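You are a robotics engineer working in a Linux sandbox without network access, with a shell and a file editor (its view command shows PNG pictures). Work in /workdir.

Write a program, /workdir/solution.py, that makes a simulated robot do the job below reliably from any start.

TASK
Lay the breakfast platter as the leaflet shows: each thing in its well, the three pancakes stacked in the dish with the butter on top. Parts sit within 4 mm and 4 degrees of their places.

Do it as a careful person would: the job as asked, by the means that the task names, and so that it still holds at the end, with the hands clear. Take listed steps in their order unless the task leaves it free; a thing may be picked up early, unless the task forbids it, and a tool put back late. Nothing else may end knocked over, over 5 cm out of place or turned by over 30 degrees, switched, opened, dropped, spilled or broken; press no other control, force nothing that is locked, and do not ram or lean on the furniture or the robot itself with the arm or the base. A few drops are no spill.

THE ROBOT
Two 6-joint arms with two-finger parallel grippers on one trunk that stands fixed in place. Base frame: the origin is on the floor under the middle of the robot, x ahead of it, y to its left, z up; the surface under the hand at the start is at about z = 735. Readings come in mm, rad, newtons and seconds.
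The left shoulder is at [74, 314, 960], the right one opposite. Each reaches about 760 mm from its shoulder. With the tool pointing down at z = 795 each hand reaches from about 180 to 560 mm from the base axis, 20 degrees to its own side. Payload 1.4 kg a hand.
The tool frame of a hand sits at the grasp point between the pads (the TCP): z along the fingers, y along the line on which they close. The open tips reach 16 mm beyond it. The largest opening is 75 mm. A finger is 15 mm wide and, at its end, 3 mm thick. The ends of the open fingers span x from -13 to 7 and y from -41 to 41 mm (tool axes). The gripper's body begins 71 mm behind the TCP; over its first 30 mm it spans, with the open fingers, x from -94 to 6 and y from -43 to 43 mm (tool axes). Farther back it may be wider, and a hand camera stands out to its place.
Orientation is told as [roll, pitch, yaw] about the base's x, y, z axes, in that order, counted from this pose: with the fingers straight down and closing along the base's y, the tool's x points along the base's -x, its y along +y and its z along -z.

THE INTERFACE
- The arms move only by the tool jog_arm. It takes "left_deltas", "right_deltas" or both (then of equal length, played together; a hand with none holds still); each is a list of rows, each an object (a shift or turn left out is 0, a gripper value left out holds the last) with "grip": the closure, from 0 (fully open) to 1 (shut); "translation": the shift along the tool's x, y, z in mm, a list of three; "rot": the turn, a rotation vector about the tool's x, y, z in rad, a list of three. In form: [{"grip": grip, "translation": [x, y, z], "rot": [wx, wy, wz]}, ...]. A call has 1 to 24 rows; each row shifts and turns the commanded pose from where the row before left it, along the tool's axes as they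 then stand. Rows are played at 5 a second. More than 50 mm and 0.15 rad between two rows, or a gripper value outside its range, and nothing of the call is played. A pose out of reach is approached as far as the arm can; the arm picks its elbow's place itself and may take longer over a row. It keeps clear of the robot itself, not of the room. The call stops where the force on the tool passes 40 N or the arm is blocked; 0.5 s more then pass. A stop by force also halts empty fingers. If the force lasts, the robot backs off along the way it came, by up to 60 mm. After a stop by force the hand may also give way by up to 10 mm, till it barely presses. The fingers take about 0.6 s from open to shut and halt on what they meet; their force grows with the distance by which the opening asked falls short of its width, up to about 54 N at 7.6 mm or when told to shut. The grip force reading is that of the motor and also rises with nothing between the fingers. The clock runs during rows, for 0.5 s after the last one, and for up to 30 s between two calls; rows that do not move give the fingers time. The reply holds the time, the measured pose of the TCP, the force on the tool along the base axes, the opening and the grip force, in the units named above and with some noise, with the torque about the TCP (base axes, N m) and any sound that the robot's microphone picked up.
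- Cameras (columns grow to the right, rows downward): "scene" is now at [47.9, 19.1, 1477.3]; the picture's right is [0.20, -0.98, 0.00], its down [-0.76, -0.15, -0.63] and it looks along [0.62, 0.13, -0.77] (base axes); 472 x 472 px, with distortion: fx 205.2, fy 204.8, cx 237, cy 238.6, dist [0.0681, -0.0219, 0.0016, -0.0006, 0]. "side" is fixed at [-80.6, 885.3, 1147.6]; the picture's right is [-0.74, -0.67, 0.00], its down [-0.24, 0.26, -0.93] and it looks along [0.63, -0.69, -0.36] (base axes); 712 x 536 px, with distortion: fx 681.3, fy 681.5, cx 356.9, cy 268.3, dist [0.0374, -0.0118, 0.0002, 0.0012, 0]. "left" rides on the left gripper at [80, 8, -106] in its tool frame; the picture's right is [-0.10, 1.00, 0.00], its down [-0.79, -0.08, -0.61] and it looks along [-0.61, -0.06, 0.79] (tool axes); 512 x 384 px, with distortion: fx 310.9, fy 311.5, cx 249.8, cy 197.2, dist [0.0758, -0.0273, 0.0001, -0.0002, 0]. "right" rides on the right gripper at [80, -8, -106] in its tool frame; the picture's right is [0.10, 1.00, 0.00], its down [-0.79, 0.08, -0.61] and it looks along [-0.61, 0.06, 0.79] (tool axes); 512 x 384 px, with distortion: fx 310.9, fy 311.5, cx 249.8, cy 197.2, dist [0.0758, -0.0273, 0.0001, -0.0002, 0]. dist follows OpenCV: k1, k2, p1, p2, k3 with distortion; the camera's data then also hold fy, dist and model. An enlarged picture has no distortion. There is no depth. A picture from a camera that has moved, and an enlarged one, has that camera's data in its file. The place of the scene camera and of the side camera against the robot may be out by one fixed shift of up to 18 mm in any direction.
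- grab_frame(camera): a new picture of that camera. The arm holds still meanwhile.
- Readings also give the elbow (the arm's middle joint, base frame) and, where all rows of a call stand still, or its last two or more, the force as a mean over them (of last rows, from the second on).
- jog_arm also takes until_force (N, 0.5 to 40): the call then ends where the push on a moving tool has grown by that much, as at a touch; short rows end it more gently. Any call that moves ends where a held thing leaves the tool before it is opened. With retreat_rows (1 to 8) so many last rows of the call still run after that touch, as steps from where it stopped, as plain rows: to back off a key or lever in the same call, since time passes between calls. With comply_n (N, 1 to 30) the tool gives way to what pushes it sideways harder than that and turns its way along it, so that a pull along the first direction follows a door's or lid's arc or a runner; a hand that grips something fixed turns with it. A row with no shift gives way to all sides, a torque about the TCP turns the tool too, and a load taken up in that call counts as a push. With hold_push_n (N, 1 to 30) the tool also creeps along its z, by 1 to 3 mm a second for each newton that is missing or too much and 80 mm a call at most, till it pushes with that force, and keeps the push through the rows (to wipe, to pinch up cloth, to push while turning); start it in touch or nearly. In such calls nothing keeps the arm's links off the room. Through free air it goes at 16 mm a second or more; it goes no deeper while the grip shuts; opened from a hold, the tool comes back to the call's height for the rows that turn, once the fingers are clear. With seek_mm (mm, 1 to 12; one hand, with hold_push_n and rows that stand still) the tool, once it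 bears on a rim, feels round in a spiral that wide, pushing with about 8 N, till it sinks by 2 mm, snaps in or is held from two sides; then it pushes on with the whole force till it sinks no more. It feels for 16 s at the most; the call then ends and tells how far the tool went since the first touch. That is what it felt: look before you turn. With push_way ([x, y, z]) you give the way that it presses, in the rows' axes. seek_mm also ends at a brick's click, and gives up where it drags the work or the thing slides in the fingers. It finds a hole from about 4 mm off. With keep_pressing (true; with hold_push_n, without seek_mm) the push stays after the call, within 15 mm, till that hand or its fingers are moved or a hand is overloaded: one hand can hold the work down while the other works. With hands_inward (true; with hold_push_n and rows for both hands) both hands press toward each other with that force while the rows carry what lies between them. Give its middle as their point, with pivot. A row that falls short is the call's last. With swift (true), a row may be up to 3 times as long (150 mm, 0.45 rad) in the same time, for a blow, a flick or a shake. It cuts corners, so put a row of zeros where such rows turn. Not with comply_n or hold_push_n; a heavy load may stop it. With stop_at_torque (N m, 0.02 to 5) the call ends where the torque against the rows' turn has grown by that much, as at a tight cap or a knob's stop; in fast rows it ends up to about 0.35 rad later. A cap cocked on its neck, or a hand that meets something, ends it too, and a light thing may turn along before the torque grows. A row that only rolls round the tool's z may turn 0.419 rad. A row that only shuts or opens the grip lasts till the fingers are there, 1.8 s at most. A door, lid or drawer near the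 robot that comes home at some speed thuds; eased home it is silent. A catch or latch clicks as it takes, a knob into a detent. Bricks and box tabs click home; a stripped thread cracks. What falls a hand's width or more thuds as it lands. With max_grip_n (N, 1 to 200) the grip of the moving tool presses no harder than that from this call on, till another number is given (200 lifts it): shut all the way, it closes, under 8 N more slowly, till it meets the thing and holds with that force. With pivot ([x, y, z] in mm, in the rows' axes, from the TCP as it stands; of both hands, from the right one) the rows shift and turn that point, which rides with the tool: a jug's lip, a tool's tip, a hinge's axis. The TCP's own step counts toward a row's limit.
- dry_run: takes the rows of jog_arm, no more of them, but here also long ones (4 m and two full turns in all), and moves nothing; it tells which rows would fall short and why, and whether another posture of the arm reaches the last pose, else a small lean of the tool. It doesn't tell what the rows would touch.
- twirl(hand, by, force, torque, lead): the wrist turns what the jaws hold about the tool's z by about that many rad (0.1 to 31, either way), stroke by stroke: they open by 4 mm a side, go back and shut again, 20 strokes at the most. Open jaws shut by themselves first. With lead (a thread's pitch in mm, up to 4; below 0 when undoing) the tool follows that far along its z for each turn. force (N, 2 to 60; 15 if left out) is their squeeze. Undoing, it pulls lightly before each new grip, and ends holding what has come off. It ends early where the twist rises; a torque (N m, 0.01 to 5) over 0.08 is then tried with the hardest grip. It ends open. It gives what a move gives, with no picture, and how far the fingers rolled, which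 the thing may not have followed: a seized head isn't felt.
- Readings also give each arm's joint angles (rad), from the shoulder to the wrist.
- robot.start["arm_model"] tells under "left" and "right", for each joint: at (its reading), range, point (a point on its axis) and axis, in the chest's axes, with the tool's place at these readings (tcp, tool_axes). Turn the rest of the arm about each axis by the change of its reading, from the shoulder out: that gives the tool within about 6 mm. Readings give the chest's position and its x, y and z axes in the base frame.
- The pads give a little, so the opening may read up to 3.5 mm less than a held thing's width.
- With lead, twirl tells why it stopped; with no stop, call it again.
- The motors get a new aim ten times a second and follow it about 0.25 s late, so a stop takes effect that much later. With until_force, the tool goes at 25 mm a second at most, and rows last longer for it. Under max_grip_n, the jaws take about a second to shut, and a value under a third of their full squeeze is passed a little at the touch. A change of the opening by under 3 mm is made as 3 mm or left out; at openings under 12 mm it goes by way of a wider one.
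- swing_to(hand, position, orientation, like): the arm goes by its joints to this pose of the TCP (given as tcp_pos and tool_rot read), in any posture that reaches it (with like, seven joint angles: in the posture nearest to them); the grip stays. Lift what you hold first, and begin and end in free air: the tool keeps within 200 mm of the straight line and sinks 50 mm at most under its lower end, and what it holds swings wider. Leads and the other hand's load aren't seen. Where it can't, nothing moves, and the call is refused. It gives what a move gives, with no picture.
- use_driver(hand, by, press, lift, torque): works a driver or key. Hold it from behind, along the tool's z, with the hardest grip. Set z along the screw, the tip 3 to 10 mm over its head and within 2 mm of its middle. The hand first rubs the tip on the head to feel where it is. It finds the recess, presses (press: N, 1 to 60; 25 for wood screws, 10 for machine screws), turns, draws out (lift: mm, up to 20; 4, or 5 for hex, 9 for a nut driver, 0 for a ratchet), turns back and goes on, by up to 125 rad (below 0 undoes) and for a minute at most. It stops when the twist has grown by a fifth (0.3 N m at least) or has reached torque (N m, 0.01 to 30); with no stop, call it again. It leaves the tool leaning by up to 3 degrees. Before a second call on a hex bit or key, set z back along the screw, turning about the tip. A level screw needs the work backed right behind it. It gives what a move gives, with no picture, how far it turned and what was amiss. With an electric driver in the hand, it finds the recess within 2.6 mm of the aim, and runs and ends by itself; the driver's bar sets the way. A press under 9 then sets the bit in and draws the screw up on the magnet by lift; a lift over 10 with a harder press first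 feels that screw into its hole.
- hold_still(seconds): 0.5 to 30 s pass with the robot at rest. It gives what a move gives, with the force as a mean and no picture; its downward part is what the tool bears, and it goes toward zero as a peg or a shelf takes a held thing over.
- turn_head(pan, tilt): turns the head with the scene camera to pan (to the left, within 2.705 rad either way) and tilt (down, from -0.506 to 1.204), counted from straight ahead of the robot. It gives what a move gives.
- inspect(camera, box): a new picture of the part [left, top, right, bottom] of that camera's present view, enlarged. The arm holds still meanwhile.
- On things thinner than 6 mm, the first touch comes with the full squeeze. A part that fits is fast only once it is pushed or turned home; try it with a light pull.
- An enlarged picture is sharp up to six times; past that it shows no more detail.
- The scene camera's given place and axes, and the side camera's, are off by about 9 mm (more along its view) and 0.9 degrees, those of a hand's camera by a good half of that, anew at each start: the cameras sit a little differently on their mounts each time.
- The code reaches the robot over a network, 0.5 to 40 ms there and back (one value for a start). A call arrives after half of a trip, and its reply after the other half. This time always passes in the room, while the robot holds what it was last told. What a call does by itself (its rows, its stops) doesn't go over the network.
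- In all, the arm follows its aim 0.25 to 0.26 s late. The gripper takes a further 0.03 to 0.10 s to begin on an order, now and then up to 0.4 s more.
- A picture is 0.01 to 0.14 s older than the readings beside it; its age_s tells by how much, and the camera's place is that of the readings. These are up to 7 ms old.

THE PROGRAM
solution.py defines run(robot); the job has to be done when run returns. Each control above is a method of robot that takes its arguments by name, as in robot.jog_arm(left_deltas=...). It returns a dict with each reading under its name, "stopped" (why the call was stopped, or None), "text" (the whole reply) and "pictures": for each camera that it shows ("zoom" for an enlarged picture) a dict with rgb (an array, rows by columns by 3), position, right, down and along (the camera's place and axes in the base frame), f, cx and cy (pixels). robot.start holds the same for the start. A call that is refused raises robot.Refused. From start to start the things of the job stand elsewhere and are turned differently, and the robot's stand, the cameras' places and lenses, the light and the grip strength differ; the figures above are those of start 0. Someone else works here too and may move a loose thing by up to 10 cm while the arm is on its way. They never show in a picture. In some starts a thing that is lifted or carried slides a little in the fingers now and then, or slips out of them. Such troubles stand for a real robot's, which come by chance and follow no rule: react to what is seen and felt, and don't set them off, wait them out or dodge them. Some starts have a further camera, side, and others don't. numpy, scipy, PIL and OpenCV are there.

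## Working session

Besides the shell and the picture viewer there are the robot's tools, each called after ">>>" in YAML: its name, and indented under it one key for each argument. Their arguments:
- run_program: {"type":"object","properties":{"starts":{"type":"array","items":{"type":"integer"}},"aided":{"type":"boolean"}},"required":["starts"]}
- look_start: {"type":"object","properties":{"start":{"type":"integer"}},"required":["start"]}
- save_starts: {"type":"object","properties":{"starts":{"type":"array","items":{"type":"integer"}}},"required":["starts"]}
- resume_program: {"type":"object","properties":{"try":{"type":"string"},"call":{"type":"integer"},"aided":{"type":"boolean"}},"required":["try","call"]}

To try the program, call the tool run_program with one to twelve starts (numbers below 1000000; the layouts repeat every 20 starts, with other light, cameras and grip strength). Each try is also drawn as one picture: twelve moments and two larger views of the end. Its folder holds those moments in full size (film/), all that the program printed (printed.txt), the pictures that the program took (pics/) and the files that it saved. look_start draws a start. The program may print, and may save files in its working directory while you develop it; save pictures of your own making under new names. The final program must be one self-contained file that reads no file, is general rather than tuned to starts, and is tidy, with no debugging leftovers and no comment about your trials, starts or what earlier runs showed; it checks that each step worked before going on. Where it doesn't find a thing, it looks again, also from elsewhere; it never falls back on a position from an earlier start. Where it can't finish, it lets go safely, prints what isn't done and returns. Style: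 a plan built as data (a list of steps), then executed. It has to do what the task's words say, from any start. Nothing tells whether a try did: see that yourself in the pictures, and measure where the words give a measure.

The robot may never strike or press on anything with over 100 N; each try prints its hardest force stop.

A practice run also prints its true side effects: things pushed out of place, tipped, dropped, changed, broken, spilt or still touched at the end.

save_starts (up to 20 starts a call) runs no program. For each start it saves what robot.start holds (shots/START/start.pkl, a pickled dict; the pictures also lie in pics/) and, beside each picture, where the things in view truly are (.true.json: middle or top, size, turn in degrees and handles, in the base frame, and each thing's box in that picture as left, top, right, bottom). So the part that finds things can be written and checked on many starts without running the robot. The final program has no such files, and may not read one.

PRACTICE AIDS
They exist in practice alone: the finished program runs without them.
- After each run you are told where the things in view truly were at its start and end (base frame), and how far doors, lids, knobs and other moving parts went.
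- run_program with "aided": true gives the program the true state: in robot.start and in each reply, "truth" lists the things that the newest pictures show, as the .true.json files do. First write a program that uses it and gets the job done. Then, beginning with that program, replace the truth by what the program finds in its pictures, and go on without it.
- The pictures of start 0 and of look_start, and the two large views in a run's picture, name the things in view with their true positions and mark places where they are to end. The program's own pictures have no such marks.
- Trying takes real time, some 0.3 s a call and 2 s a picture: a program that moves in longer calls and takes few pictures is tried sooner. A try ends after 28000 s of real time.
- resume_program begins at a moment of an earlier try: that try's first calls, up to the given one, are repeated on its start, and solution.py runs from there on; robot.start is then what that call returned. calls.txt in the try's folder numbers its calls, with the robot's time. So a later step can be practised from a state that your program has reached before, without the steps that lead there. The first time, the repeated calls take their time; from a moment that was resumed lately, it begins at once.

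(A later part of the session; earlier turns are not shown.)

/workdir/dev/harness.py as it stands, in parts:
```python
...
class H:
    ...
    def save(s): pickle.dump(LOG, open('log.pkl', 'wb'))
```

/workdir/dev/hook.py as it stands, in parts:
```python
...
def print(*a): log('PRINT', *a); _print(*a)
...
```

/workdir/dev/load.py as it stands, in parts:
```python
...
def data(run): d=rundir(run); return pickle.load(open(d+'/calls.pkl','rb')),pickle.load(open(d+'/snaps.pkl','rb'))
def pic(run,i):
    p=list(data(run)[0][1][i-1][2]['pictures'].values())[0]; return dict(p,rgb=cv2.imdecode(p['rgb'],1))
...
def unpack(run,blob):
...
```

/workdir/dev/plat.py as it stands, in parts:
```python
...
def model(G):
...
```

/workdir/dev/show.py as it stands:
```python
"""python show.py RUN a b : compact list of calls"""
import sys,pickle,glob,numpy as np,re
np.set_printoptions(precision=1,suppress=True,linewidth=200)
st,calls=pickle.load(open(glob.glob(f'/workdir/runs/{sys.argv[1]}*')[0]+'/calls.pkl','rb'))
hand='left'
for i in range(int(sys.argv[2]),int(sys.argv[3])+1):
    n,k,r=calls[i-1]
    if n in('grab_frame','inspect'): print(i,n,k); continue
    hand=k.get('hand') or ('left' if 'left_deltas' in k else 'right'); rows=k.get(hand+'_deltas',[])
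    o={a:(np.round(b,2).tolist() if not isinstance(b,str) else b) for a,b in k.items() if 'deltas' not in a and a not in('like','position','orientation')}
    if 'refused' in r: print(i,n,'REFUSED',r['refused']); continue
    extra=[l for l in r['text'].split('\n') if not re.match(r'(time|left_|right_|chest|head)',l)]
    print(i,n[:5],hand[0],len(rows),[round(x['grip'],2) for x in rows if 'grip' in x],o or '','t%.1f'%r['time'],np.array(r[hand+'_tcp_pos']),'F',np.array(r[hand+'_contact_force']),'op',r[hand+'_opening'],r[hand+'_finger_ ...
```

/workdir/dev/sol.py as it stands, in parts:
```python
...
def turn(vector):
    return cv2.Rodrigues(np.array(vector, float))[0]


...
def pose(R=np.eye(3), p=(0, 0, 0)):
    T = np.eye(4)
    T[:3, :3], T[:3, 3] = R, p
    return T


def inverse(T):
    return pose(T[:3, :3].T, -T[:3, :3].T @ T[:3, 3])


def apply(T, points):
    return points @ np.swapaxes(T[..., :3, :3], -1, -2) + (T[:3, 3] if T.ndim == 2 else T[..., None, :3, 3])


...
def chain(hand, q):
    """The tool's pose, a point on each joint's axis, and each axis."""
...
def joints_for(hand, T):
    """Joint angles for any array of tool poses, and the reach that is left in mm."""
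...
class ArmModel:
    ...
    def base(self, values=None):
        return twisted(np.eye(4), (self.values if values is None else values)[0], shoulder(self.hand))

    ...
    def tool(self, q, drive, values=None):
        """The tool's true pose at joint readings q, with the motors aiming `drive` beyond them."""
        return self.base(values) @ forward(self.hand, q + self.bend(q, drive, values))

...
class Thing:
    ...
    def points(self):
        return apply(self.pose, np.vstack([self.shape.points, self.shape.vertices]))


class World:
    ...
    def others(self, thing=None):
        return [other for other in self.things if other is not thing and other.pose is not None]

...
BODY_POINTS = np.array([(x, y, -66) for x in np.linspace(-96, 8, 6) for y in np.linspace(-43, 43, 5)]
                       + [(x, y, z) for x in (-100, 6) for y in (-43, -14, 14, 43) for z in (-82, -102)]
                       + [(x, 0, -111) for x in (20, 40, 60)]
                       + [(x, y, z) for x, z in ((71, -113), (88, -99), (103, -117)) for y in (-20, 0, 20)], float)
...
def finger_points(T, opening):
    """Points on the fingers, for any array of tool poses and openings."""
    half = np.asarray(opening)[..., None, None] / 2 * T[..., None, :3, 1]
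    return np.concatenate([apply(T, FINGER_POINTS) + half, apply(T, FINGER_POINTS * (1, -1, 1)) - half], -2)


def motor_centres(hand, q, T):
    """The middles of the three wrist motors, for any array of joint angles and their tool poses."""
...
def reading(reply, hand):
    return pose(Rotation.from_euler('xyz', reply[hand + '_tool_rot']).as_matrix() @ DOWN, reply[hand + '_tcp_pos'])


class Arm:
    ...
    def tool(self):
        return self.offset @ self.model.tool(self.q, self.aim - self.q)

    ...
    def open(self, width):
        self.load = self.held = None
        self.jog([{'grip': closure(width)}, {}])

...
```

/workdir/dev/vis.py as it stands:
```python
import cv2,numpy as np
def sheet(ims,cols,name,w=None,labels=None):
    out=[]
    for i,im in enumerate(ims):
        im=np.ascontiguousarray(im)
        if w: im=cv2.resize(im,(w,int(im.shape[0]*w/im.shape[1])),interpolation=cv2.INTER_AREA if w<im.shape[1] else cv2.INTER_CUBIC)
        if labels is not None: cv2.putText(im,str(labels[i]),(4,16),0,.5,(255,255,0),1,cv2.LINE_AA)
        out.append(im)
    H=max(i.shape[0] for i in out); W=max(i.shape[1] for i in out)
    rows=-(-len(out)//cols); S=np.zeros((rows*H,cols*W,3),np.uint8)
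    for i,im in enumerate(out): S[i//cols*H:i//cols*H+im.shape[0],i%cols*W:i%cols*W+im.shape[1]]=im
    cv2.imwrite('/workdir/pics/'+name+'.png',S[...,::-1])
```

```bash
cd /workdir && grep -v "cal \|  free\|  seat\|anchor \|opened" runs/017_start18/log.txt | cut -c1-170 | sed -n '85,260p'
```

```text
[368] pick cruet right -1.12 True tilt 0.17 open 63.60 miss [ 0.6  0.4 -1.2] opening 41.20 28.40
[371] held cruet p[493.6 -46.6 813.1] z[ 0.02 -0.01  1.  ] g0.78 m0.78 s0.79 [0.9 0.4 1. ] [-0.1  1.   0. ]
[376] above [-0.3  0.2  0.5]
[379] down [ 1.3 -0.3 -0.3]
[384] measure cruet p[497.9 -48.5 790. ] z[-0.  0.  1.] g0.81 m0.81 s1.00
[384] error cruet [-0.3 -1.2 -0. ] 0.36
[386] measure pot p[ 494.4 -467.7  761.5] z[ 0.02 -0.33  0.94] g0.87 m0.87,0.88 s1.00,1.00
[397] pick pot right -0.66 True tilt 2.09 open 68.00 miss [ 0.8 -1.  -1.3] opening 45.20 28.60
[401] held pot p[497.4  33.4 795.2] z[0.01 0.   1.  ] g0.77 m0.77 s0.87 [-0.3  0.2  0.7] [-0.3  0.2  0.1]
[411] above [0.8 1.  3.4]
[414] down [ 1.3  1.2 -0.6]
[419] measure pot p[496.   34.7 764.9] z[0. 0. 1.] g0.84 m0.84 s1.00
[419] error pot [-0.9 -0.  -0.1] 0.26
[421] measure egg p[404.8 142.5 770.8] z[0.06 0.11 0.99] g0.97 m1.00,0.95 s1.00,1.00
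[426] measure egg p[405.3 141.6 773. ] z[0.02 0.11 0.99] g0.92 m1.00,0.88,0.89 s1.00,1.00,1.00
[428] measure egg p[404.7 141.4 772.8] z[0.02 0.13 0.99] g0.91 m0.91,0.86,0.96 s1.00,1.00,1.00
[432] measure egg p[404.8 140.1 773.5] z[0.02 0.13 0.99] g0.93 m0.87,0.96,0.95 s1.00,1.00,1.00
[439] pick egg right 0.06 True tilt 20.51 open 64.60 miss [ 0.5  0.1 -1. ] opening 41.20 11.60
[442] held egg p[ 483.  -144.7  824. ] z[0.04 0.01 1.  ] g0.82 m0.82 s0.79 [-1.   0.7  2.5] [-0.7 -0.9  0.3]
[449] above [-0.5 -0.3 -0.5]
[454] down [-0.6  0.4 -1.2]
[459] measure egg p[ 488.4 -141.1  802.4] z[-0.06  0.13  0.99] g0.84 m0.84 s1.00
[463] measure egg p[ 488.2 -140.8  800.5] z[-0.04  0.13  0.99] g0.81 m0.81,0.80 s1.00,1.00
[466] measure egg p[ 488.2 -140.2  800.8] z[-0.06  0.15  0.99] g0.85 m0.83,0.79,0.94 s1.00,1.00,0.86
[466] error egg [0.7 0.2 0.8] 9.35
[468] measure egg p[ 487.6 -139.8  800.7] z[-0.07  0.17  0.98] g0.84 m0.78,0.94,0.81 s1.00,0.86,1.00
[473] pick egg right -0.97 True tilt 4.00 open 64.60 miss [ 1.  -0.3 -1. ] opening 40.80 11.30
[476] held egg p[ 483.2 -145.5  820.1] z[0.02 0.02 1.  ] g0.79 m0.79 s0.76 [-1.4  0.4  0.4] [-0.   0.2 -0. ]
[486] above [ 1.1 -0.2  2.8]
[487] down [-0.   0.6  0.2]
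[492] measure egg p[ 487.4 -141.   800.2] z[-0.04  0.04  1.  ] g0.88 m0.88 s1.00
[496] measure egg p[ 489.1 -142.4  800.5] z[-0.02 -0.01  1.  ] g0.84 m0.88,0.80 s1.00,1.00
[499] measure egg p[ 488.3 -141.8  800.9] z[-0.02 -0.02  1.  ] g0.88 m0.88,0.84,0.94 s1.00,1.00,0.83
[499] error egg [ 0.8 -1.4  0.9] 1.59
[501] measure lid p[ 357.3 -436.5  756.7] z[-0.01  0.    1.  ] g0.96 m1.00,0.93 s0.98,1.00
[510] pick lid right -0.38 True tilt 21.14 open 36.60 miss [ 0.5  0.4 -1.2] opening 13.60 27.30
[513] held lid p[492.5  36.9 824.3] z[-0.   -0.02  1.  ] g0.97 m0.97 s0.69 [ 0.2  0.2 -0.2] [-0.5 -0.9  0.2]
[517] above [0.2 0.1 0.5]
[520] down [ 0.3  0.1 -1.3]
[525] measure lid p[496.1  35.3 792.9] z[0.02 0.05 1.  ] g0.92 m0.92 s1.00
[525] error lid [-0.9  0.5  0.6] 3.09
[527] measure cup p[ 535.7 -272.3  772.5] z[-0. -0.  1.] g0.79 m0.83,0.88 s1.00,1.00
[541] pick cup right -1.07 True tilt 7.13 open 80.00 miss [-1.   0.6  0. ] opening 57.60 29.20
[545] held cup p[ 361.9 -150.6  800.8] z[-0.    0.01  1.  ] g0.83 m0.83 s0.91 [0.3 0.1 0.3] [0.5 0.4 0.1]
[551] above [-0.3 -0.6  1. ]
[557] down [ 0.7  0.  -1.3]
[562] measure cup p[ 362.1 -146.5  774.5] z[-0. -0.  1.] g0.88 m0.88 s1.00
[562] error cup [-1.5  0.7  0.1] 0.05
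[564] measure napkin p[ 329.5 -256.8  759.9] z[ 1.    0.03 -0.01] g0.79 m0.69,0.90 s1.00,0.86
[572] pick napkin right -0.37 True tilt 23.40 open 54.00 miss [ 0.5  0.6 -0.2] opening 31.60 11.40
[575] held napkin p[393.6 139.5 792.9] z[ 1.    0.03 -0.02] g0.84 m0.93 s0.90 [ 0.1  0.4 -1. ] [-0.1  0.4 -0.2]
[585] above [0.4 2.  1.1]
[592] down [-1.6 -1.  -1.6]
[597] measure napkin p[398.9 140.5 766.5] z[ 1.    0.01 -0.02] g0.91 m0.91 s0.88
[597] error napkin [-2.5  1.1  5.2] 1.23
[601] measure napkin p[400.4 141.3 766.8] z[ 1.    0.01 -0.03] g0.94 m0.90,0.97 s0.89,1.00
[610] pick napkin left -1.15 True tilt 1.63 open 54.00 miss [ 0.3  0.9 -0.5] opening 31.60 15.20
[613] held napkin p[400.9 139.2 786.8] z[ 1.    0.02 -0.01] g0.91 m0.91 s0.84 [-2.3  0.6  3.6] [-0.1 -0.1  0.2]
[623] above [-0.8  0.1 -1.2]
[630] down [-0.4  0.9 -2.1]
[635] measure napkin p[401.2 139.6 765.2] z[ 1.    0.01 -0.02] g0.99 m0.99 s0.94
[635] error napkin [-0.2  0.2  3.9] 1.35
[637] measure napkin p[400.5 139.6 765.8] z[ 1.    0.02 -0.03] g0.96 m0.97,0.95 s0.95,1.00
[646] pick napkin left -1.17 True tilt 1.55 open 54.00 miss [-0.2  0.3  0.8] opening 31.60 15.30
[649] held napkin p[402.8 141.1 788.4] z[ 1.    0.02 -0.01] g0.93 m0.93 s0.82 [-3.   0.6  2.7] [-0.  -0.2  0.1]
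[652] above [ 0.3 -0.1 -0.6]
[659] down [ 0.2  0.8 -1.4]
[664] measure napkin p[400.  139.8 765.3] z[ 1.    0.01 -0.02] g0.97 m0.97 s0.98
[664] error napkin [-1.4  0.4  4. ] 1.33
[666] measure napkin p[400.  139.9 765.7] z[ 1.    0.01 -0.03] g0.96 m0.98,0.95 s0.97,1.00
[678] pick napkin left -1.18 True tilt 1.55 open 54.00 miss [-0.5  1.  -0.3] opening 31.60 10.00
[681] held napkin p[402.  140.3 788.4] z[ 1.    0.02 -0.01] g0.94 m0.94 s0.81 [-2.2  0.6  2. ] [-0.1 -0.2  0.1]
[691] above [-0.3  1.  -1. ]
[698] down [-0.6  0.7 -2.2]
[703] measure napkin p[399.8 138.9 765.8] z[ 1.    0.02 -0.03] g0.96 m0.96 s1.00
[703] error napkin [-1.7 -0.4  4.5] 1.47
[705] measure napkin p[399.8 138.9 766.3] z[ 1.    0.02 -0.03] g0.97 m0.99,0.96 s1.00,1.00
[713] pick napkin left -1.14 True tilt 1.71 open 54.00 miss [ 0.8  0.8 -0.9] opening 31.60 14.40
[716] held napkin p[402.4 140.  788.3] z[ 1.    0.02 -0.  ] g0.94 m0.94 s0.82 [-3.   0.6  2.7] [-0.  -0.3  0.1]
[726] above [2.4 0.6 0.1]
[733] down [ 1.7 -0.5 -2.2]
[738] measure napkin p[398.9 140.5 764.2] z[ 1.    0.01 -0.02] g0.91 m0.91 s1.00
[738] error napkin [-2.6  1.2  2.9] 1.10
[740] measure napkin p[398.3 140.5 765.2] z[ 1.    0.01 -0.03] g0.93 m0.92,0.95 s1.00,0.96
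[750] pick napkin left -1.16 True tilt 1.46 open 54.00 miss [-1.  -0.  -0.6] opening 31.60 14.70
[753] held napkin p[402.  140.3 788.6] z[ 1.    0.02 -0.01] g0.90 m0.90 s0.81 [-2.   0.6  1.9] [-0.   0.  -0.1]
[759] above [ 0.   0.4 -0.8]
[766] down [-0.   0.6 -2.8]
[771] measure napkin p[399.3 138.3 765.6] z[ 1.    0.01 -0.02] g0.99 m0.99 s0.94
[771] error napkin [-2.1 -1.   4.3] 1.42
[773] measure napkin p[400.3 138.1 764.8] z[ 1.    0.01 -0.02] g0.96 m0.95,0.96 s0.95,1.00
[782] pick napkin left -1.16 True tilt 1.31 open 54.00 miss [-0.1  1.2 -0.5] opening 31.60 11.40
[785] held napkin p[403.2 139.  788.4] z[ 1.    0.01 -0.01] g0.91 m0.91 s0.86 [-1.6  0.6  1.8] [-0.   0.   0.1]
[795] above [-0.8  0.2 -0.7]
[802] down [-0.6  0.3 -2.4]
[807] measure napkin p[400.3 138.7 765.1] z[ 1.    0.02 -0.02] g0.96 m0.96 s0.94
[807] error napkin [-1.2 -0.6  3.8] 1.34
[810] measure spoon p[ 333.6 -372.6  750.7] z[-0.01  0.    1.  ] g0.93 m0.98,0.97 s1.00,1.00
[822] pick spoon right 6.97 False tilt 0.42 open 41.20 miss [0.9 0.4 1.9] opening 19.20 27.10
[825] held spoon p[ 466.  -246.6  780.4] z[-0.01 -0.01  1.  ] g0.97 m0.97 s0.60 [0.2 0.3 0.5] [ 0.  -0.6  0.1]
[832] above [-0.2  0.7  0.3]
[839] down [-1.1  0.2 -1.5]
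[844] measure spoon p[ 466.9 -246.   750.1] z[-0.01 -0.01  1.  ] g0.99 m0.99 s1.00
[844] error spoon [  70.1 -151.3   -2.8] 0.80
[846] measure spoon p[ 468.6 -245.4  750.6] z[-0.01 -0.01  1.  ] g0.97 m0.95,0.99 s1.00,1.00
[852] pick spoon right 4.02 True tilt 36.51 open 41.20 miss [-0.8  0.6 -1.2] opening 19.20 27.80
[854] PRINT spoon: the right arm stopped: out of reach
[855] Traceback (most recent call last):
  File "solution.py", line 1935, in carry_out
    self.put(move, step, thing.pose)
    ~~~~~~~~^^^^^^^^^^^^^^^^^^^^^^^^
  File "solution.py", line 2020, in g
    return f(s, *a, **k)
  File "solution.py", line 1870, in put
    arm.travel(shifted(T, 32 * UP), room)
    ~~~~~~~~~~^^^^^^^^^^^^^^^^^^^^^^^^^^^
  File "solution.py", line 1425, in travel
    self.follow(legs, 36 if load is None else 28, None if opening is None else closure(opening))
    ~~~~~~~~~~~^^^^^^^^^^^^^^^^^^^^^^^^^^^^^^^^^^^^^^^^^^^^^^^^^^^^^^^^^^^^^^^^^^^^^^^^^^^^^^^^^
  File "solution.py", line 1418, in follow
    self.play(aims + [(aims or [self.aim])[-1]], grip)
    ~~~~~~~~~^^^^^^^^^^^^^^^^^^^^^^^^^^^^^^^^^^^^^^^^^
  File "solution.py", line 1395, in play
    raise Trouble(f'the {self.hand} arm stopped: {self.reply["stopped"] or "out of reach"}')
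<run_path>.Trouble: the right arm stopped: out of reach

During handling of the above exception, another exception occurred:

Traceback (most recent call last):
  File "solution.py", line 1998, in run
    try: _run(Spy(robot))
         ~~~~^^^^^^^^^^^^
  File "solution.py", line 1968, in run
    job.carry_out(step)
    ~~~~~~~~~~~~~^^^^^^
  File "solution.py", line 1939, in carry_out
    self.recover()
    ~~~~~~~~~~~~^^
  File "solution.py", line 1949, in recover
    arm.get_in_step()
    ~~~~~~~~~~~~~~~^^
  File "solution.py", line 1400, in get_in_step
    self.note(self.robot.swing_to(hand=self.hand, position=T[:3, 3].tolist(), like=self.reply[self.hand + '_joint angles'],
              ~~~~~~~~~~~~~~~~~~~^^^^^^^^^^^^^^^^^^^^^^^^^^^^^^^^^^^^^^^^^^^^^^^^^^^^^^^^^^^^^^^^^^^^^^^^^^^^^^^^^^^^^^^^^^
  File "solution.py", line 1990, in call
    try: r = getattr(s.r, name)(**k)
             ~~~~~~~~~~~~~~~~~~^^^^^
Refused: it found no way there; nothing moved

[855] end real 1373
```

View /workdir/runs/017_start18/film.png

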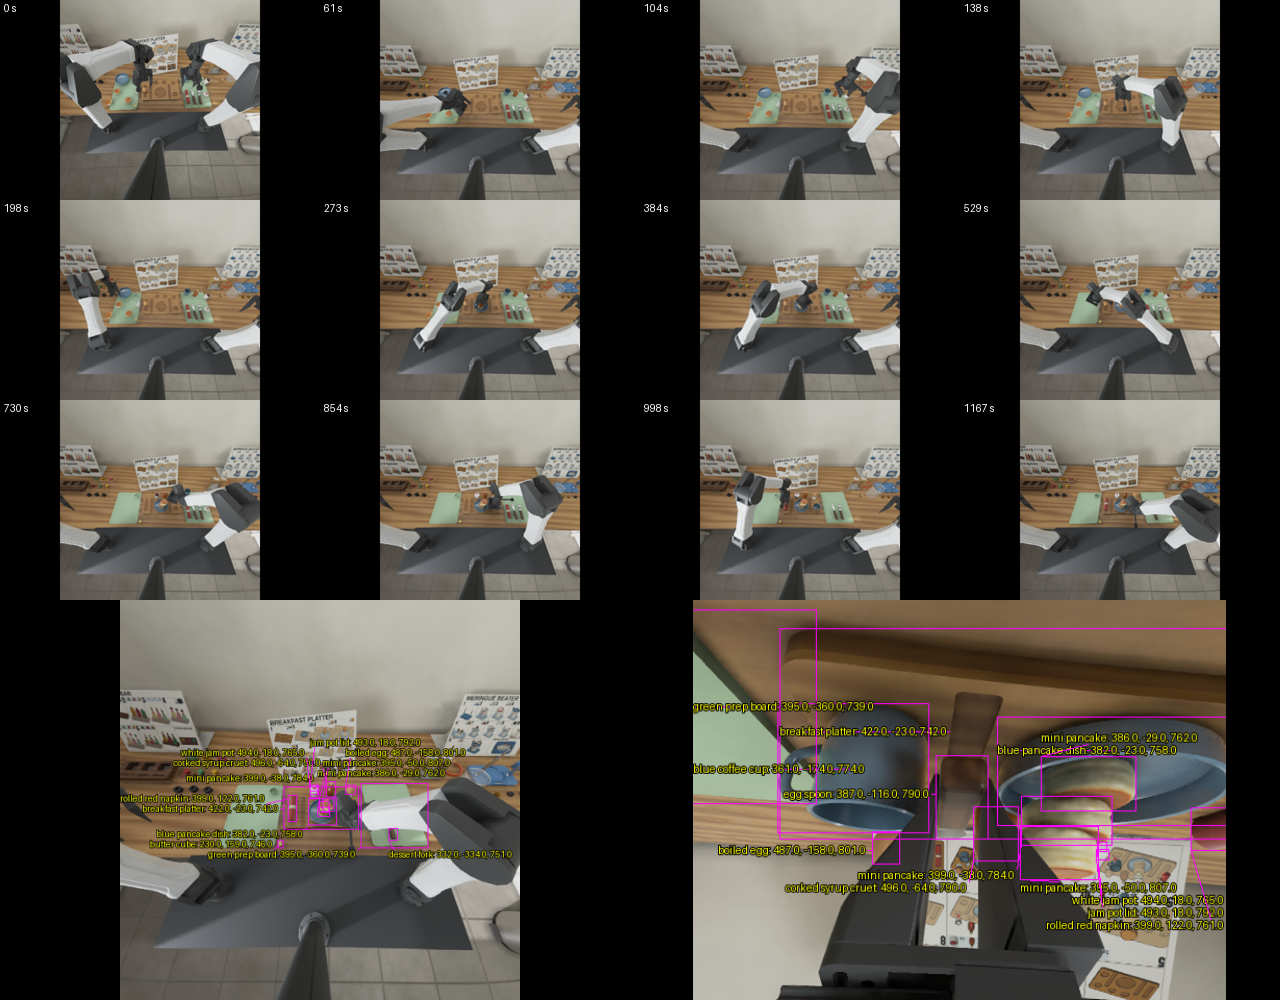

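```bash
cd /workdir && python dev/show.py 017_start18 852 855 | cut -c1-700; cat > /tmp/a.py <<'E'
import sys; sys.path.insert(0,'/workdir/dev')
from load import *
run='017_18'
ids=[269,282,284,339,371,384,401,419,513,525,545,575,597,613,807]
vis.sheet([pic(run,i)['rgb'] for i in ids],5,'a',labels=[str(i) for i in ids])
E
python /tmp/a.py; python -c "
from PIL import Image
im=Image.open('/workdir/pics/a.png'); print(im.size); im.resize((1600,int(im.size[1]*1600/im.size[0]))).save('/workdir/pics/a.png')"; cat shots/1/pics/000_scene.true.json | head -c 1200
```

```text
852 jog_a r 1 []  t1162.0 [ 396.2 -263.6  763.5] F [-0.8  0.2  3.5] op 19.2 27.8 right joints allow a turn about the tool's z of: [2.094, -2.269]
853 jog_a r 6 []  t1163.8 [ 393.  -264.2  786.5] F [-0.1  0.2 -2.8] op 19.2 27.3 right joints allow a turn about the tool's z of: [1.92, -2.269]
854 jog_a r 14 []  t1167.1 [ 316.9 -119.3  805.1] F [ 0.1 -1.3  2.2] op 19.2 28.2 right hand out of reach, approached as far as the arm can: row 13 (row 13: the arm would meet the robot's body; short by 11.0 mm and 0.0 rad) right joints allow a turn about the tool's z of: [1.396, -2.793]
855 swing_to REFUSED it found no way there; nothing moved
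(2560, 1152)
{"time_s": 0.0, "things": [{"name": "breakfast platter", "centre": [415.0, 25.0, 742.0], "size": [360.0, 230.0, 15.0], "yaw": -90.0, "tilt": 0, "foot_top_z": [735.0, 750.0], "box": [194, 216, 290, 276]}, {"name": "blue pancake dish", "centre": [497.0, 385.0, 756.0], "size": [132.0, 132.0, 27.0], "yaw": -48.0, "tilt": 0, "foot_top_z": [743.0, 770.0], "box": [140, 197, 175, 226]}, {"name": "mini pancake", "centre": [347.0, 433.0, 755.0], "size": [55.0, 55.0, 24.0], "yaw": -93.0, "tilt": 0, "foot_top_z": [743.0, 767.0], "box": [123, 235, 142, 251]}, {"name": "mini pancake", "centre": [336.0, 341.0, 755.0], "size": [55.0, 55.0, 24.0], "yaw": -23.0, "tilt": 0, "foot_top_z": [743.0, 767.0], "box": [147, 240, 164, 256]}, {"name": "mini pancake", "centre": [261.0, 487.0, 754.0], "size": [55.0, 55.0, 24.0], "yaw": -85.0, "tilt": 20, "foot_top_z": [732.0, 776.0], "box": [99, 254, 118, 270]}, {"name": "butter cube", "centre": [246.0, 271.0, 750.0], "size": [22.0, 22.0, 15.0], "yaw": 105.0, "tilt": 0, "foot_top_z": [743.0, 758.0], "box": [164, 270, 172, 278]}, {"name": "white egg cup", "centre": [431.0, 250.0, 762.0], "size": [42.0, 42.0, 38.0], "yaw": 62.0, "tilt": 0, "foot_top_z": [743.0, 78
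```

View /workdir/pics/a.png

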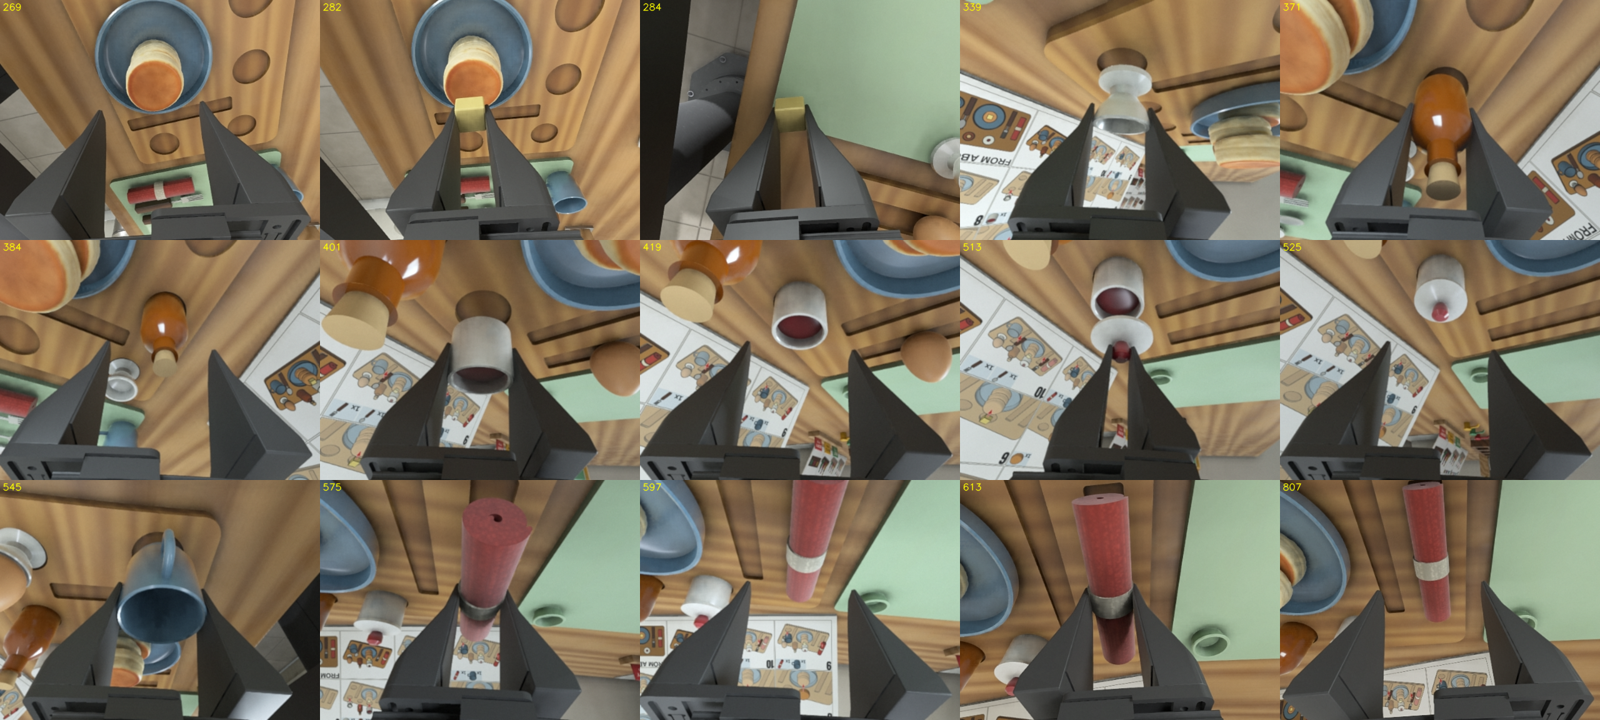

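```bash
cd /workdir && cat > dev/clear.py <<'E'
"""python clear.py RUN a b [limit]: per call, least distance of hand parts (at call ends and along rows) from things"""
import sys; sys.path.insert(0,'/workdir/dev')
from load import *
from scipy.spatial import cKDTree
run,a,b=sys.argv[1],int(sys.argv[2]),int(sys.argv[3]); lim=float(sys.argv[4]) if len(sys.argv)>4 else 12
(st,calls),snaps=data(run)
job=None; k0=None
for i in range(a,b+1):
    n,k,r=calls[i-1]
    if n!='jog_arm': continue
    idx=max(j for j,(c,nm,_) in enumerate(snaps) if c<i)
    if idx!=k0:
        job=unpack(run,snaps[min(idx+1,len(snaps)-1)][2])[0]; k0=idx
        trees=[(t,cKDTree(t.points())) for t in job.world.others()]
    hand='left' if 'left_deltas' in k else 'right'; arm=job.arms[hand]
    T=reading(r,hand); path=[T]
    for row in k[hand+'_deltas'][::-1]:
        S=pose(turn(row.get('rot',(0,0,0))),row.get('translation',(0,0,0)))
        path+= [T@inverse(pose(turn(np.array(row.get('rot',(0,0,0)))*.5),np.array(row.get('translation',(0,0,0)))*.5)),T@inverse(S)]; T=path[-1]
    out={}
    for P in path:
        q=joints_for(hand,P)[0]; W=arm.model.tool(q,0*q)
        _,piv,_=chain(hand,q); piv=apply(arm.model.base(),piv)
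        parts={'fing':(finger_points(W,r[hand+'_opening']),0),'body':(apply(W,BODY_POINTS[:46]),0),'cam':(apply(W,BODY_POINTS[46:]),0),'motor':(motor_centres(hand,q,W),42),'fore':(np.linspace(piv[2],piv[3],10),35)}
        for t,tree in trees:
            for nm,(p,rad) in parts.items():
                d=tree.query(p)[0].min()-rad
                if d<lim and d<out.get((t.kind,nm),99): out[t.kind,nm]=d
    if out: print(i,hand[0],len(path)//2,np.array(r[hand+'_contact_force']),' '.join(f'{a}/{b}:{d:.0f}' for (a,b),d in out.items()))
E
python dev/clear.py 017_18 270 855 22 | grep pancake
```

```text
283 l 15 [ 1.9 -3.4 -2. ] butter/fing:0 pancake/fing:18
285 l 13 [-2.8  2.9  5.1] dish/motor:1 pancake/motor:-23 butter/fing:0
287 l 6 [-3.6  3.8 13.9] dish/body:20 dish/motor:-0 pancake/motor:-37 butter/fing:0
288 l 1 [ 1.6 -4.6  9.1] dish/motor:-13 pancake/motor:-32 butter/fing:0 dish/body:16
289 l 1 [ 2.6 -7.9 10.8] dish/motor:-0 pancake/motor:-33 butter/fing:0 dish/body:19
290 l 1 [ 2.5 -8.3 11.8] dish/motor:-0 pancake/motor:-33 butter/fing:0
291 l 1 [ 2.6 -9.2 13.7] dish/motor:2 pancake/motor:-34 butter/fing:0
292 l 1 [ 2.3 -9.5 12.6] dish/motor:1 pancake/motor:-34 butter/fing:0
293 l 1 [  1.  -10.2  13.4] dish/motor:3 pancake/motor:-34 butter/fing:0
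294 l 1 [ 0.9 -9.7 12.1] dish/motor:2 pancake/motor:-34 butter/fing:0
295 l 1 [  0.5 -10.8  13.7] dish/motor:3 pancake/motor:-34 butter/fing:0
296 l 1 [  1.8 -11.2  12.8] dish/motor:3 pancake/motor:-34 butter/fing:0
297 l 1 [  1.5 -10.1  13. ] dish/motor:3 pancake/motor:-34 butter/fing:0
298 l 1 [  1.6 -11.   13.9] dish/motor:3 pancake/motor:-34 butter/fing:0
299 l 1 [  0.4 -10.5  13.4] dish/motor:3 pancake/motor:-34 butter/fing:0
300 l 1 [  2.7 -11.1  13.1] dish/motor:3 pancake/motor:-34 butter/fing:0
301 l 1 [  2.1 -11.5  12.9] dish/motor:3 pancake/motor:-33 butter/fing:0
302 l 1 [  1.5 -10.7  14.4] dish/motor:3 pancake/motor:-33 butter/fing:0
303 l 1 [  1.1 -11.   13.2] dish/motor:3 pancake/motor:-33 butter/fing:0
304 l 1 [ 4.1 -4.2  2.7] dish/motor:-26 pancake/motor:-35 butter/fing:1
305 l 2 [ 2.8 -4.3  2.7] dish/motor:6 pancake/motor:-34 butter/fing:3
306 l 9 [-0.2  0.1 -1.9] pancake/motor:-28 butter/fing:1 dish/motor:-16
307 l 2 [ 0.6 -0.3 -3.2] pancake/motor:18
309 l 2 [ 0.6  0.1 -2.2] pancake/motor:18
310 l 7 [-0.7  0.2 -2.4] pancake/motor:17
434 r 4 [-0.4 -0.1  2. ] pancake/cam:19 egg/fing:11
435 r 1 [-1.1  0.5  1.1] pancake/cam:18 egg/fing:10
436 r 1 [0.6 1.3 1.8] pancake/cam:16 egg/fing:9
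437 r 1 [-0.8 -1.1  3.6] pancake/cam:16 egg/fing:11
438 r 2 [ 0.1 -0.2  4. ] pancake/cam:13 egg/fing:0
439 r 1 [-1.4  0.   3.3] pancake/cam:13 egg/fing:0
440 r 5 [-0.6  0.1 -3.8] egg/fing:0 pancake/cam:2 egg/body:8
```

```bash
cd /workdir && grep -v "cal \|  free\|  seat\|anchor \|opened\|above \|^\[9\]" runs/017_start1/log.txt | cut -c1-150 | grep -v "^  \|^    " | awk 'NR>4' | grep -v "napkin" | head -120
```

```text
[100] seek [ 2.  -0.8  0.8] 246.60
[104] measure dish p[355.5  38.3 758.8] z[ 0. -0.  1.] g0.92 m0.92 s0.76
[104] error dish [-0.9  0.9  0.3] 0.08
[106] measure pancake p[320.2 353.4 754.6] z[ 0.01 -0.01  1.  ] g0.93 m0.93,0.93 s1.00,1.00
[119] pick pancake left -1.00 True tilt 0.99 open 78.00 miss [-0.8 -0.  -1. ] opening 48.30 3.80
[122] held pancake p[354.5  31.6 791.1] z[-0.01  0.05  1.  ] g0.65 m0.82 s0.66 [-4.4 -0.3  6.7] [-0.1 -3.1 -0. ]
[133] down [ 0.1  0.  -0.5]
[138] measure pancake p[353.8  44.1 766.5] z[ 0.01 -0.01  1.  ] g0.90 m0.90 s1.00
[138] error pancake [-2.6  6.6 -0.4] 0.74
[140] measure pancake p[353.2  43.3 764.7] z[ 0.02 -0.02  1.  ] g0.96 m0.93,1.00 s1.00,1.00
[145] pick pancake left -1.09 True tilt 1.59 open 78.00 miss [ 0.1 -0.1 -0.7] opening 50.50 1.70
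[148] held pancake p[357.9  36.9 783.9] z[-0.02  0.04  1.  ] g0.67 m0.79 s0.71 [-4.7 -0.2  7.5] [-0.4 -3.4  0.1]
[161] down [ 0.1  0.5 -0.9]
[166] measure pancake p[354.3  42.4 767. ] z[ 0. -0.  1.] g0.86 m0.86 s1.00
[166] error pancake [-2.1  5.   0.1] 0.04
[168] measure pancake p[353.5  42.2 766.5] z[ 0. -0.  1.] g0.87 m0.93,0.88 s1.00,1.00
[174] pick pancake left -1.17 True tilt 0.04 open 78.00 miss [ 0.3 -0.2  0.1] opening 50.20 2.40
[177] held pancake p[359.1  36.7 788.1] z[-0.01  0.    1.  ] g0.53 m0.73 s0.70 [-3.7  0.5  8.3] [-0.3 -0.9  0. ]
[191] down [-0.3 -0.4 -0.1]
[196] measure pancake p[353.2  41.8 766.8] z[ 0. -0.  1.] g0.91 m0.91 s1.00
[196] error pancake [-3.3  4.3 -0.1] 0.04
[198] measure pancake p[352.9  42.  766.6] z[ 0. -0.  1.] g0.91 m0.91,0.91 s1.00,1.00
[209] pick pancake left -1.05 True tilt 0.06 open 78.00 miss [-1.   0.1 -0.8] opening 48.30 4.10
[212] held pancake p[354.   38.2 781.5] z[0.   0.02 1.  ] g0.42 m0.58 s0.67 [-3.9  0.6  9. ] [ 0.1 -2.1 -0.1]
[229] down [ 1.6 -1.3  1.2]
[234] measure pancake p[353.1  44.  766.8] z[ 0. -0.  1.] g0.89 m0.89 s1.00
[234] error pancake [-3.4  6.6 -0.1] 0.04
[238] measure pancake p[354.5  42.3 766.8] z[0. 0. 1.] g0.90 m0.91,0.88 s1.00,1.00
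[250] PRINT pancake: the fingers did not get down around the pancake
[256] measure pancake p[359.   48.1 766.1] z[0.01 0.   1.  ] g0.94 m0.94 s1.00
[264] pick pancake left -0.72 True tilt 0.55 open 78.00 miss [-0.1  0.1 -0.7] opening 50.50 2.20
[267] held pancake p[351.   38.9 790. ] z[ 0.02 -0.01  1.  ] g0.49 m0.62 s0.77 [0.  0.5 2.6] [0.3 0.2 0. ]
[278] down [-1.5  0.4 -1.5]
[283] measure pancake p[353.8  37.1 766.6] z[0. 0. 1.] g0.94 m0.94 s1.00
[283] error pancake [-2.7 -0.4 -0.3] 0.03
[285] measure pancake p[332.2 444.7 755.3] z[0.   0.01 1.  ] g0.94 m0.96,0.92 s1.00,1.00
[298] pick pancake left -1.12 True tilt 0.65 open 78.00 miss [ 0.7  2.  -1.1] opening 49.20 3.10
[303] held pancake p[352.8  37.7 817.1] z[ 0.01 -0.    1.  ] g0.79 m0.79 s0.66 [-3.4  0.2  4.7] [ 0.  -0.7 -0. ]
[313] down [0.3 0.3 0.3]
[318] measure pancake p[354.6  38.2 805.2] z[0.56 0.5  0.66] g0.60 m0.60 s1.00
[318] error pancake [-1.8  0.7 14.3] 48.99
[321] measure pancake p[353.8  40.1 803.3] z[0.52 0.43 0.74] g0.56 m0.55,0.57 s1.00,1.00
[329] pick pancake left -0.18 True tilt 28.43 open 78.00 miss [-0.3  1.  -1.2] opening 47.50 2.30
[333] held pancake p[352.2  35.6 810.5] z[0.07 0.4  0.91] g0.47 m0.59 s0.70 [-1.1  0.6  7.6] [ -0.2 -24.9   0. ]
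[335] held pancake p[352.6  33.8 817.6] z[0.05 0.2  0.98] g0.65 m0.81 s0.69 [-3.6 -1.3  4.7] [  0.3 -11.4   0.1]
[337] held pancake p[353.6  35.2 817.4] z[0.02 0.04 1.  ] g0.73 m0.73 s0.69 [-0.5  0.1  1.8] [-0.  -1.6  0. ]
[343] down [-0.7  0.5 -1.3]
[348] measure pancake p[357.1  37.  791. ] z[-0. -0.  1.] g0.91 m0.91 s1.00
[348] error pancake [ 0.7 -0.5  0.1] 0.01
[351] measure pancake p[246.8 498.9 756.4] z[0.02 0.37 0.93] g0.94 m0.99,0.89 s1.00,1.00
[356] pick pancake left -0.72 True tilt 7.78 open 78.00 miss [-0.4  0.1 -1. ] opening 48.80 2.90
[360] held pancake p[352.6  36.4 839. ] z[0.05 0.03 1.  ] g0.80 m0.80 s0.67 [-4.9 -0.   6. ] [-0.3 -3.3  0.1]
[368] down [-0.8  0.1 -1.1]
[373] measure pancake p[365.4  44.6 818.1] z[-0.08 -0.07  0.99] g0.76 m0.76 s1.00
[373] error pancake [9.  7.1 3.2] 5.93
[377] measure pancake p[358.7  40.6 814.7] z[0. 0. 1.] g0.78 m0.68,0.88 s1.00,1.00
[384] pick pancake left -1.00 True tilt 6.96 open 78.00 miss [ 0.8 -0.4  1. ] opening 49.40 2.70
[387] held pancake p[357.2  39.7 835.4] z[0.04 0.01 1.  ] g0.63 m0.63 s0.74 [-0.4 -0.3  3.8] [0.  1.8 0. ]
[396] down [-0.2 -0.2 -0.9]
[401] measure pancake p[354.7  37.8 814.8] z[ 0. -0.  1.] g0.79 m0.79 s1.00
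[401] error pancake [-1.7  0.4 -0.1] 0.02
[403] measure butter p[230.8 285.1 750.6] z[ 0. -0.  1.] g1.00 m1.00,1.00 s1.00,1.00
[404] PRINT butter: the left arm stopped: out of reach
[409] PRINT butter: the left arm stopped: out of reach
[413] PRINT butter: the left arm stopped: out of reach
[418] measure butter p[230.6 284.3 750.6] z[-0.  0.  1.] g1.00 m1.00,1.00,1.00 s1.00,1.00,1.00
[425] pick butter left -1.14 True tilt 0.09 open 44.20 miss [ 0.2 -0.3 -0.9] opening 20.90 4.90
[428] held butter p[357.   38.3 863.5] z[ 0. -0.  1.] g0.89 m0.89 s0.63 [-0.   0.1  0.7] [0.1 0.1 0.1]
[440] down [-0.5  1.1 -1.2]
[445] measure butter p[355.7  34.5 834.4] z[-0.  0.  1.] g0.83 m0.83 s1.00
[445] error butter [-0.7 -2.9 -0.1] 0.56
[447] measure egg cup p[415.3 262.2 762.1] z[-0.01 -0.    1.  ] g0.86 m0.85,0.87 s1.00,1.00
[456] pick egg cup left 0.44 True tilt 28.76 open 64.00 miss [ 0.1 -0.3 -0.5] opening 40.90 27.10
[459] held egg cup p[ 452.  -100.7  792.7] z[ 0.01 -0.01  1.  ] g0.84 m0.84 s0.94 [ 0.2  0.2 -0.4] [-0.2  0.2  0.1]
[473] down [ 0.5 -1.1  0.4]
[478] measure egg cup p[456.5 -97.7 764. ] z[-0.  0.  1.] g0.91 m0.91 s1.00
[478] error egg cup [-1.2  0.4  0. ] 0.40
[482] measure cruet p[ 371.9 -373.2  787.6] z[-0. -0.  1.] g0.83 m0.79,0.87 s1.00,1.00
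[489] pick cruet right -0.96 True tilt 6.99 open 63.60 miss [ 0.6 -0.1  1.1] opening 41.20 28.40
[492] held cruet p[472.9 -11.5 808. ] z[0.01 0.04 1.  ] g0.87 m0.87 s0.82 [-1.3  0.2 -0.9] [ 0.1 -0.5 -0. ]
[509] down [-1.7 -1.1 -5.1]
[511] seek [-3.7 -2.4 -5.3] 786.20
[515] measure cruet p[682.2  14.7 755.9] z[ 0.46  0.89 -0.  ] g0.59 m0.65 s0.32
[515] error cruet [211.9  19.9 -34.1] 90.01
[515] PRINT cruet: no way to move the cruet
[517] PRINT cruet: no way to move the cruet
[519] PRINT cruet: no way to move the cruet
[521] PRINT cruet: no way to move the cruet
[523] PRINT cruet: no way to move the cruet
[525] PRINT cruet: no way to move the cruet
[529] measure pot p[ 527.2 -402.7  763. ] z[ 0.07 -0.04  1.  ] g0.85 m0.87,0.83 s1.00,1.00
[541] pick pot right -0.12 True tilt 23.21 open 68.00 miss [-0.3  1.8 -1.6] opening 45.20 29.10
[545] held pot p[463.9  74.9 794.2] z[-0.04 -0.05  1.  ] g0.79 m0.82 s0.89 [ 1.   0.5 -1.1] [ 0.2 -4.5 -0.1]
[559] down [ 0.5  0.5 -0.6]
[564] measure pot p[469.2  77.4 764.9] z[0. 0. 1.] g0.91 m0.91 s1.00
[564] error pot [-1.5  0.6 -0. ] 0.19
[568] measure egg p[322.8 235.1 764.3] z[-0.03 -0.64  0.77] g0.99 m1.00,0.97 s1.00,1.00
[571] measure egg p[323.  233.1 764.4] z[-0.03 -0.65  0.76] g0.99 m1.00,0.97,0.99 s1.00,1.00,1.00
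[574] measure egg p[322.  234.1 764.2] z[-0.04 -0.66  0.75] g0.98 m0.98,0.99,0.97 s1.00,1.00,1.00
[578] measure egg p[322.  233.4 762.5] z[-0.05 -0.66  0.75] g0.99 m0.99,0.97,1.00 s1.00,1.00,0.86
[588] pick egg right -0.35 True tilt 34.38 open 64.60 miss [ 0.3 -0.8 -1.2] opening 41.60 12.60
[591] held egg p[452.3 -95.9 823.8] z[0.02 0.01 1.  ] g0.83 m0.83 s0.79 [-1.3  0.4  0.1] [-0.1  0.6  0. ]
[602] down [ 0.7 -1.  -1.2]
[607] measure egg p[455.9 -95.8 796. ] z[-0.02  0.13  0.99] g0.87 m0.87 s1.00
[610] measure egg p[456.4 -97.  799.7] z[-0.03  0.08  1.  ] g0.84 m0.87,0.80 s1.00,0.75
[614] measure egg p[456.8 -97.9 800.2] z[-0.02  0.02  1.  ] g0.86 m0.82,0.79,0.97 s1.00,0.74,0.82
[614] error egg [-0.9  0.2  0.2] 1.26
[618] measure lid p[ 303.3 -379.3  757.3] z[-0.    0.01  1.  ] g0.96 m1.00,0.93 s1.00,1.00
[632] pick lid right 0.03 True tilt 28.41 open 36.60 miss [-0.6  0.2 -1.7] opening 13.90 29.20
[635] held lid p[464.6  80.4 823.2] z[-0.01 -0.    1.  ] g0.99 m0.99 s0.78 [ 1.9  0.5 -0.3] [-0.  -0.5  0. ]
[645] down [ 0.4  0.3 -0.6]
[650] measure lid p[469.8  76.8 793.6] z[0.06 0.01 1.  ] g0.86 m0.86 s1.00
[650] error lid [-0.9 -0.1  1.3] 3.32
[655] measure lid p[469.9  77.1 793.5] z[0.04 0.02 1.  ] g0.79 m0.86,0.71 s1.00,1.00
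[666] pick lid left -1.01 True tilt 2.82 open 36.60 miss [ 0.8 -1.6  0.9] opening 14.10 29.10
[669] held lid p[468.5  79.6 818.3] z[-0.01 -0.01  1.  ] g0.76 m0.76 s0.68 [-0.2  0.6  0.4] [-0.5  1.2 -0. ]
[683] down [-0.7  0.4 -2.2]
[685] seek [-1.7  0.1 -1.1] 1086.20
[689] measure lid p[470.1  76.1 792.3] z[-0. -0.  1.] g0.84 m0.84 s1.00
[689] error lid [-0.6 -0.7  0. ] 0.01
```

```bash
cd /workdir && grep -v "cal \|  free\|  seat\|anchor \|opened\|above \|^\[9\]" runs/017_start1/log.txt | cut -c1-150 | grep -v "^  \|^    " | awk 'NR>4' | grep -v "napkin" | sed -n '121,200p'; python dev/show.py 017_start1/ 404 404 2>/dev/null| cut -c1-500; cat runs/017_start1/printed.txt | tail -5; head -3 runs/017_start1/calls.txt
```

```text
[694] measure cup p[ 501.3 -215.5  772.7] z[0. 0. 1.] g0.92 m0.87,0.98 s1.00,0.99
[707] pick cup right -1.15 True tilt 0.21 open 80.00 miss [1.  0.  1.2] opening 57.60 29.10
[710] held cup p[ 330.4 -104.8  799.1] z[0.01 0.01 1.  ] g0.85 m0.85 s0.95 [0.4 0.4 0. ] [ 0.5 -0.1  0.1]
[720] down [-0.9 -1.1 -4.4]
[722] seek [-1.4  0.2 -3.9] 1150.40
[726] measure cup p[ 333.6 -102.6  777.9] z[-0.1  -0.07  0.99] g0.88 m0.88 s1.00
[726] error cup [-0.1 -0.2  3.5] 7.45
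[728] measure cup p[ 333.2 -102.7  777.5] z[-0.1  -0.07  0.99] g0.88 m0.91,0.84 s1.00,1.00
[737] pick cup right -0.69 True tilt 7.02 open 80.00 miss [-0.  -0.8 -0.4] opening 57.80 28.40
[740] held cup p[ 334.7 -102.6  803.3] z[0.02 0.04 1.  ] g0.77 m0.77 s0.94 [-0.5  0.5  0.4] [-1.1  2.2 -0.8]
[754] down [ 0.5  0.2 -5.7]
[756] seek [-0.   0.3 -6. ] 1198.70
[760] measure cup p[ 333.6 -102.   778.2] z[0.12 0.07 0.99] g0.88 m0.88 s1.00
[760] error cup [-0.1  0.4  3.8] 8.22
[762] measure cup p[ 334.1 -102.1  778.7] z[0.12 0.08 0.99] g0.86 m0.88,0.85 s1.00,1.00
[772] pick cup right -0.52 True tilt 8.36 open 80.00 miss [-0.7 -0.6 -1.2] opening 7.40 41.70
[772] PRINT cup: the fingers did not close on the cup as expected
[776] measure cup p[ 334.3 -102.1  778.4] z[0.11 0.08 0.99] g0.87 m0.89,0.85,0.86 s1.00,1.00,1.00
[790] pick cup right -0.31 True tilt 7.82 open 80.00 miss [ 1.2  0.5 -1.7] opening 50.50 26.40
[790] PRINT cup: the fingers did not close on the cup as expected
[797] PRINT cup: the cup is not where it was
[807] spot cup [ 343.7 -115.3  777.5] 0.78
[809] measure cup p[ 343.2 -115.5  778.9] z[ 0.88 -0.35  0.31] g0.81 m0.94,0.79 s1.00,0.79
[811] measure cup p[ 342.9 -114.9  778.4] z[ 0.88 -0.35  0.31] g0.84 m0.94,0.79,0.92 s1.00,0.81,1.00
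[822] pick cup right 11.45 False tilt 8.04 open 71.00 miss [-0.5 -0.5 -0.4] opening 57.40 26.70
[823] cannot put cup
[825] held cup p[ 339.9 -115.   809. ] z[ 0.89 -0.36  0.28] g0.87 m0.87 s0.86 [ 1.2 -0.2  1.1] [ 0.4  1.  -0.9]
[825] cannot put cup
[842] down [ 5.8  4.2 -6.7]
[847] measure cup p[ 334.6 -138.2  781.5] z[ 0.86 -0.51  0.03] g0.94 m0.94 s0.92
[847] error cup [  0.9 -35.8   7.1] 88.63
[847] PRINT cup: no way to move the cup
[857] Traceback (most recent call last):
<run_path>.Trouble: no way to move the cup


Traceback (most recent call last):
<run_path>.Trouble: the right arm stopped: out of reach

[857] end real 1594
    ~~~~~~~~~^^^^^^^^^^^^^^^^^^^^^^^^^^^^^^^^^^^^^^^^^
  File "solution.py", line 1395, in play
    raise Trouble(f'the {self.hand} arm stopped: {self.reply["stopped"] or "out of reach"}')
<run_path>.Trouble: the right arm stopped: out of reach

1 1.1 s turn_head
2 5.7 s jog_arm
3 9.4 s jog_arm
```

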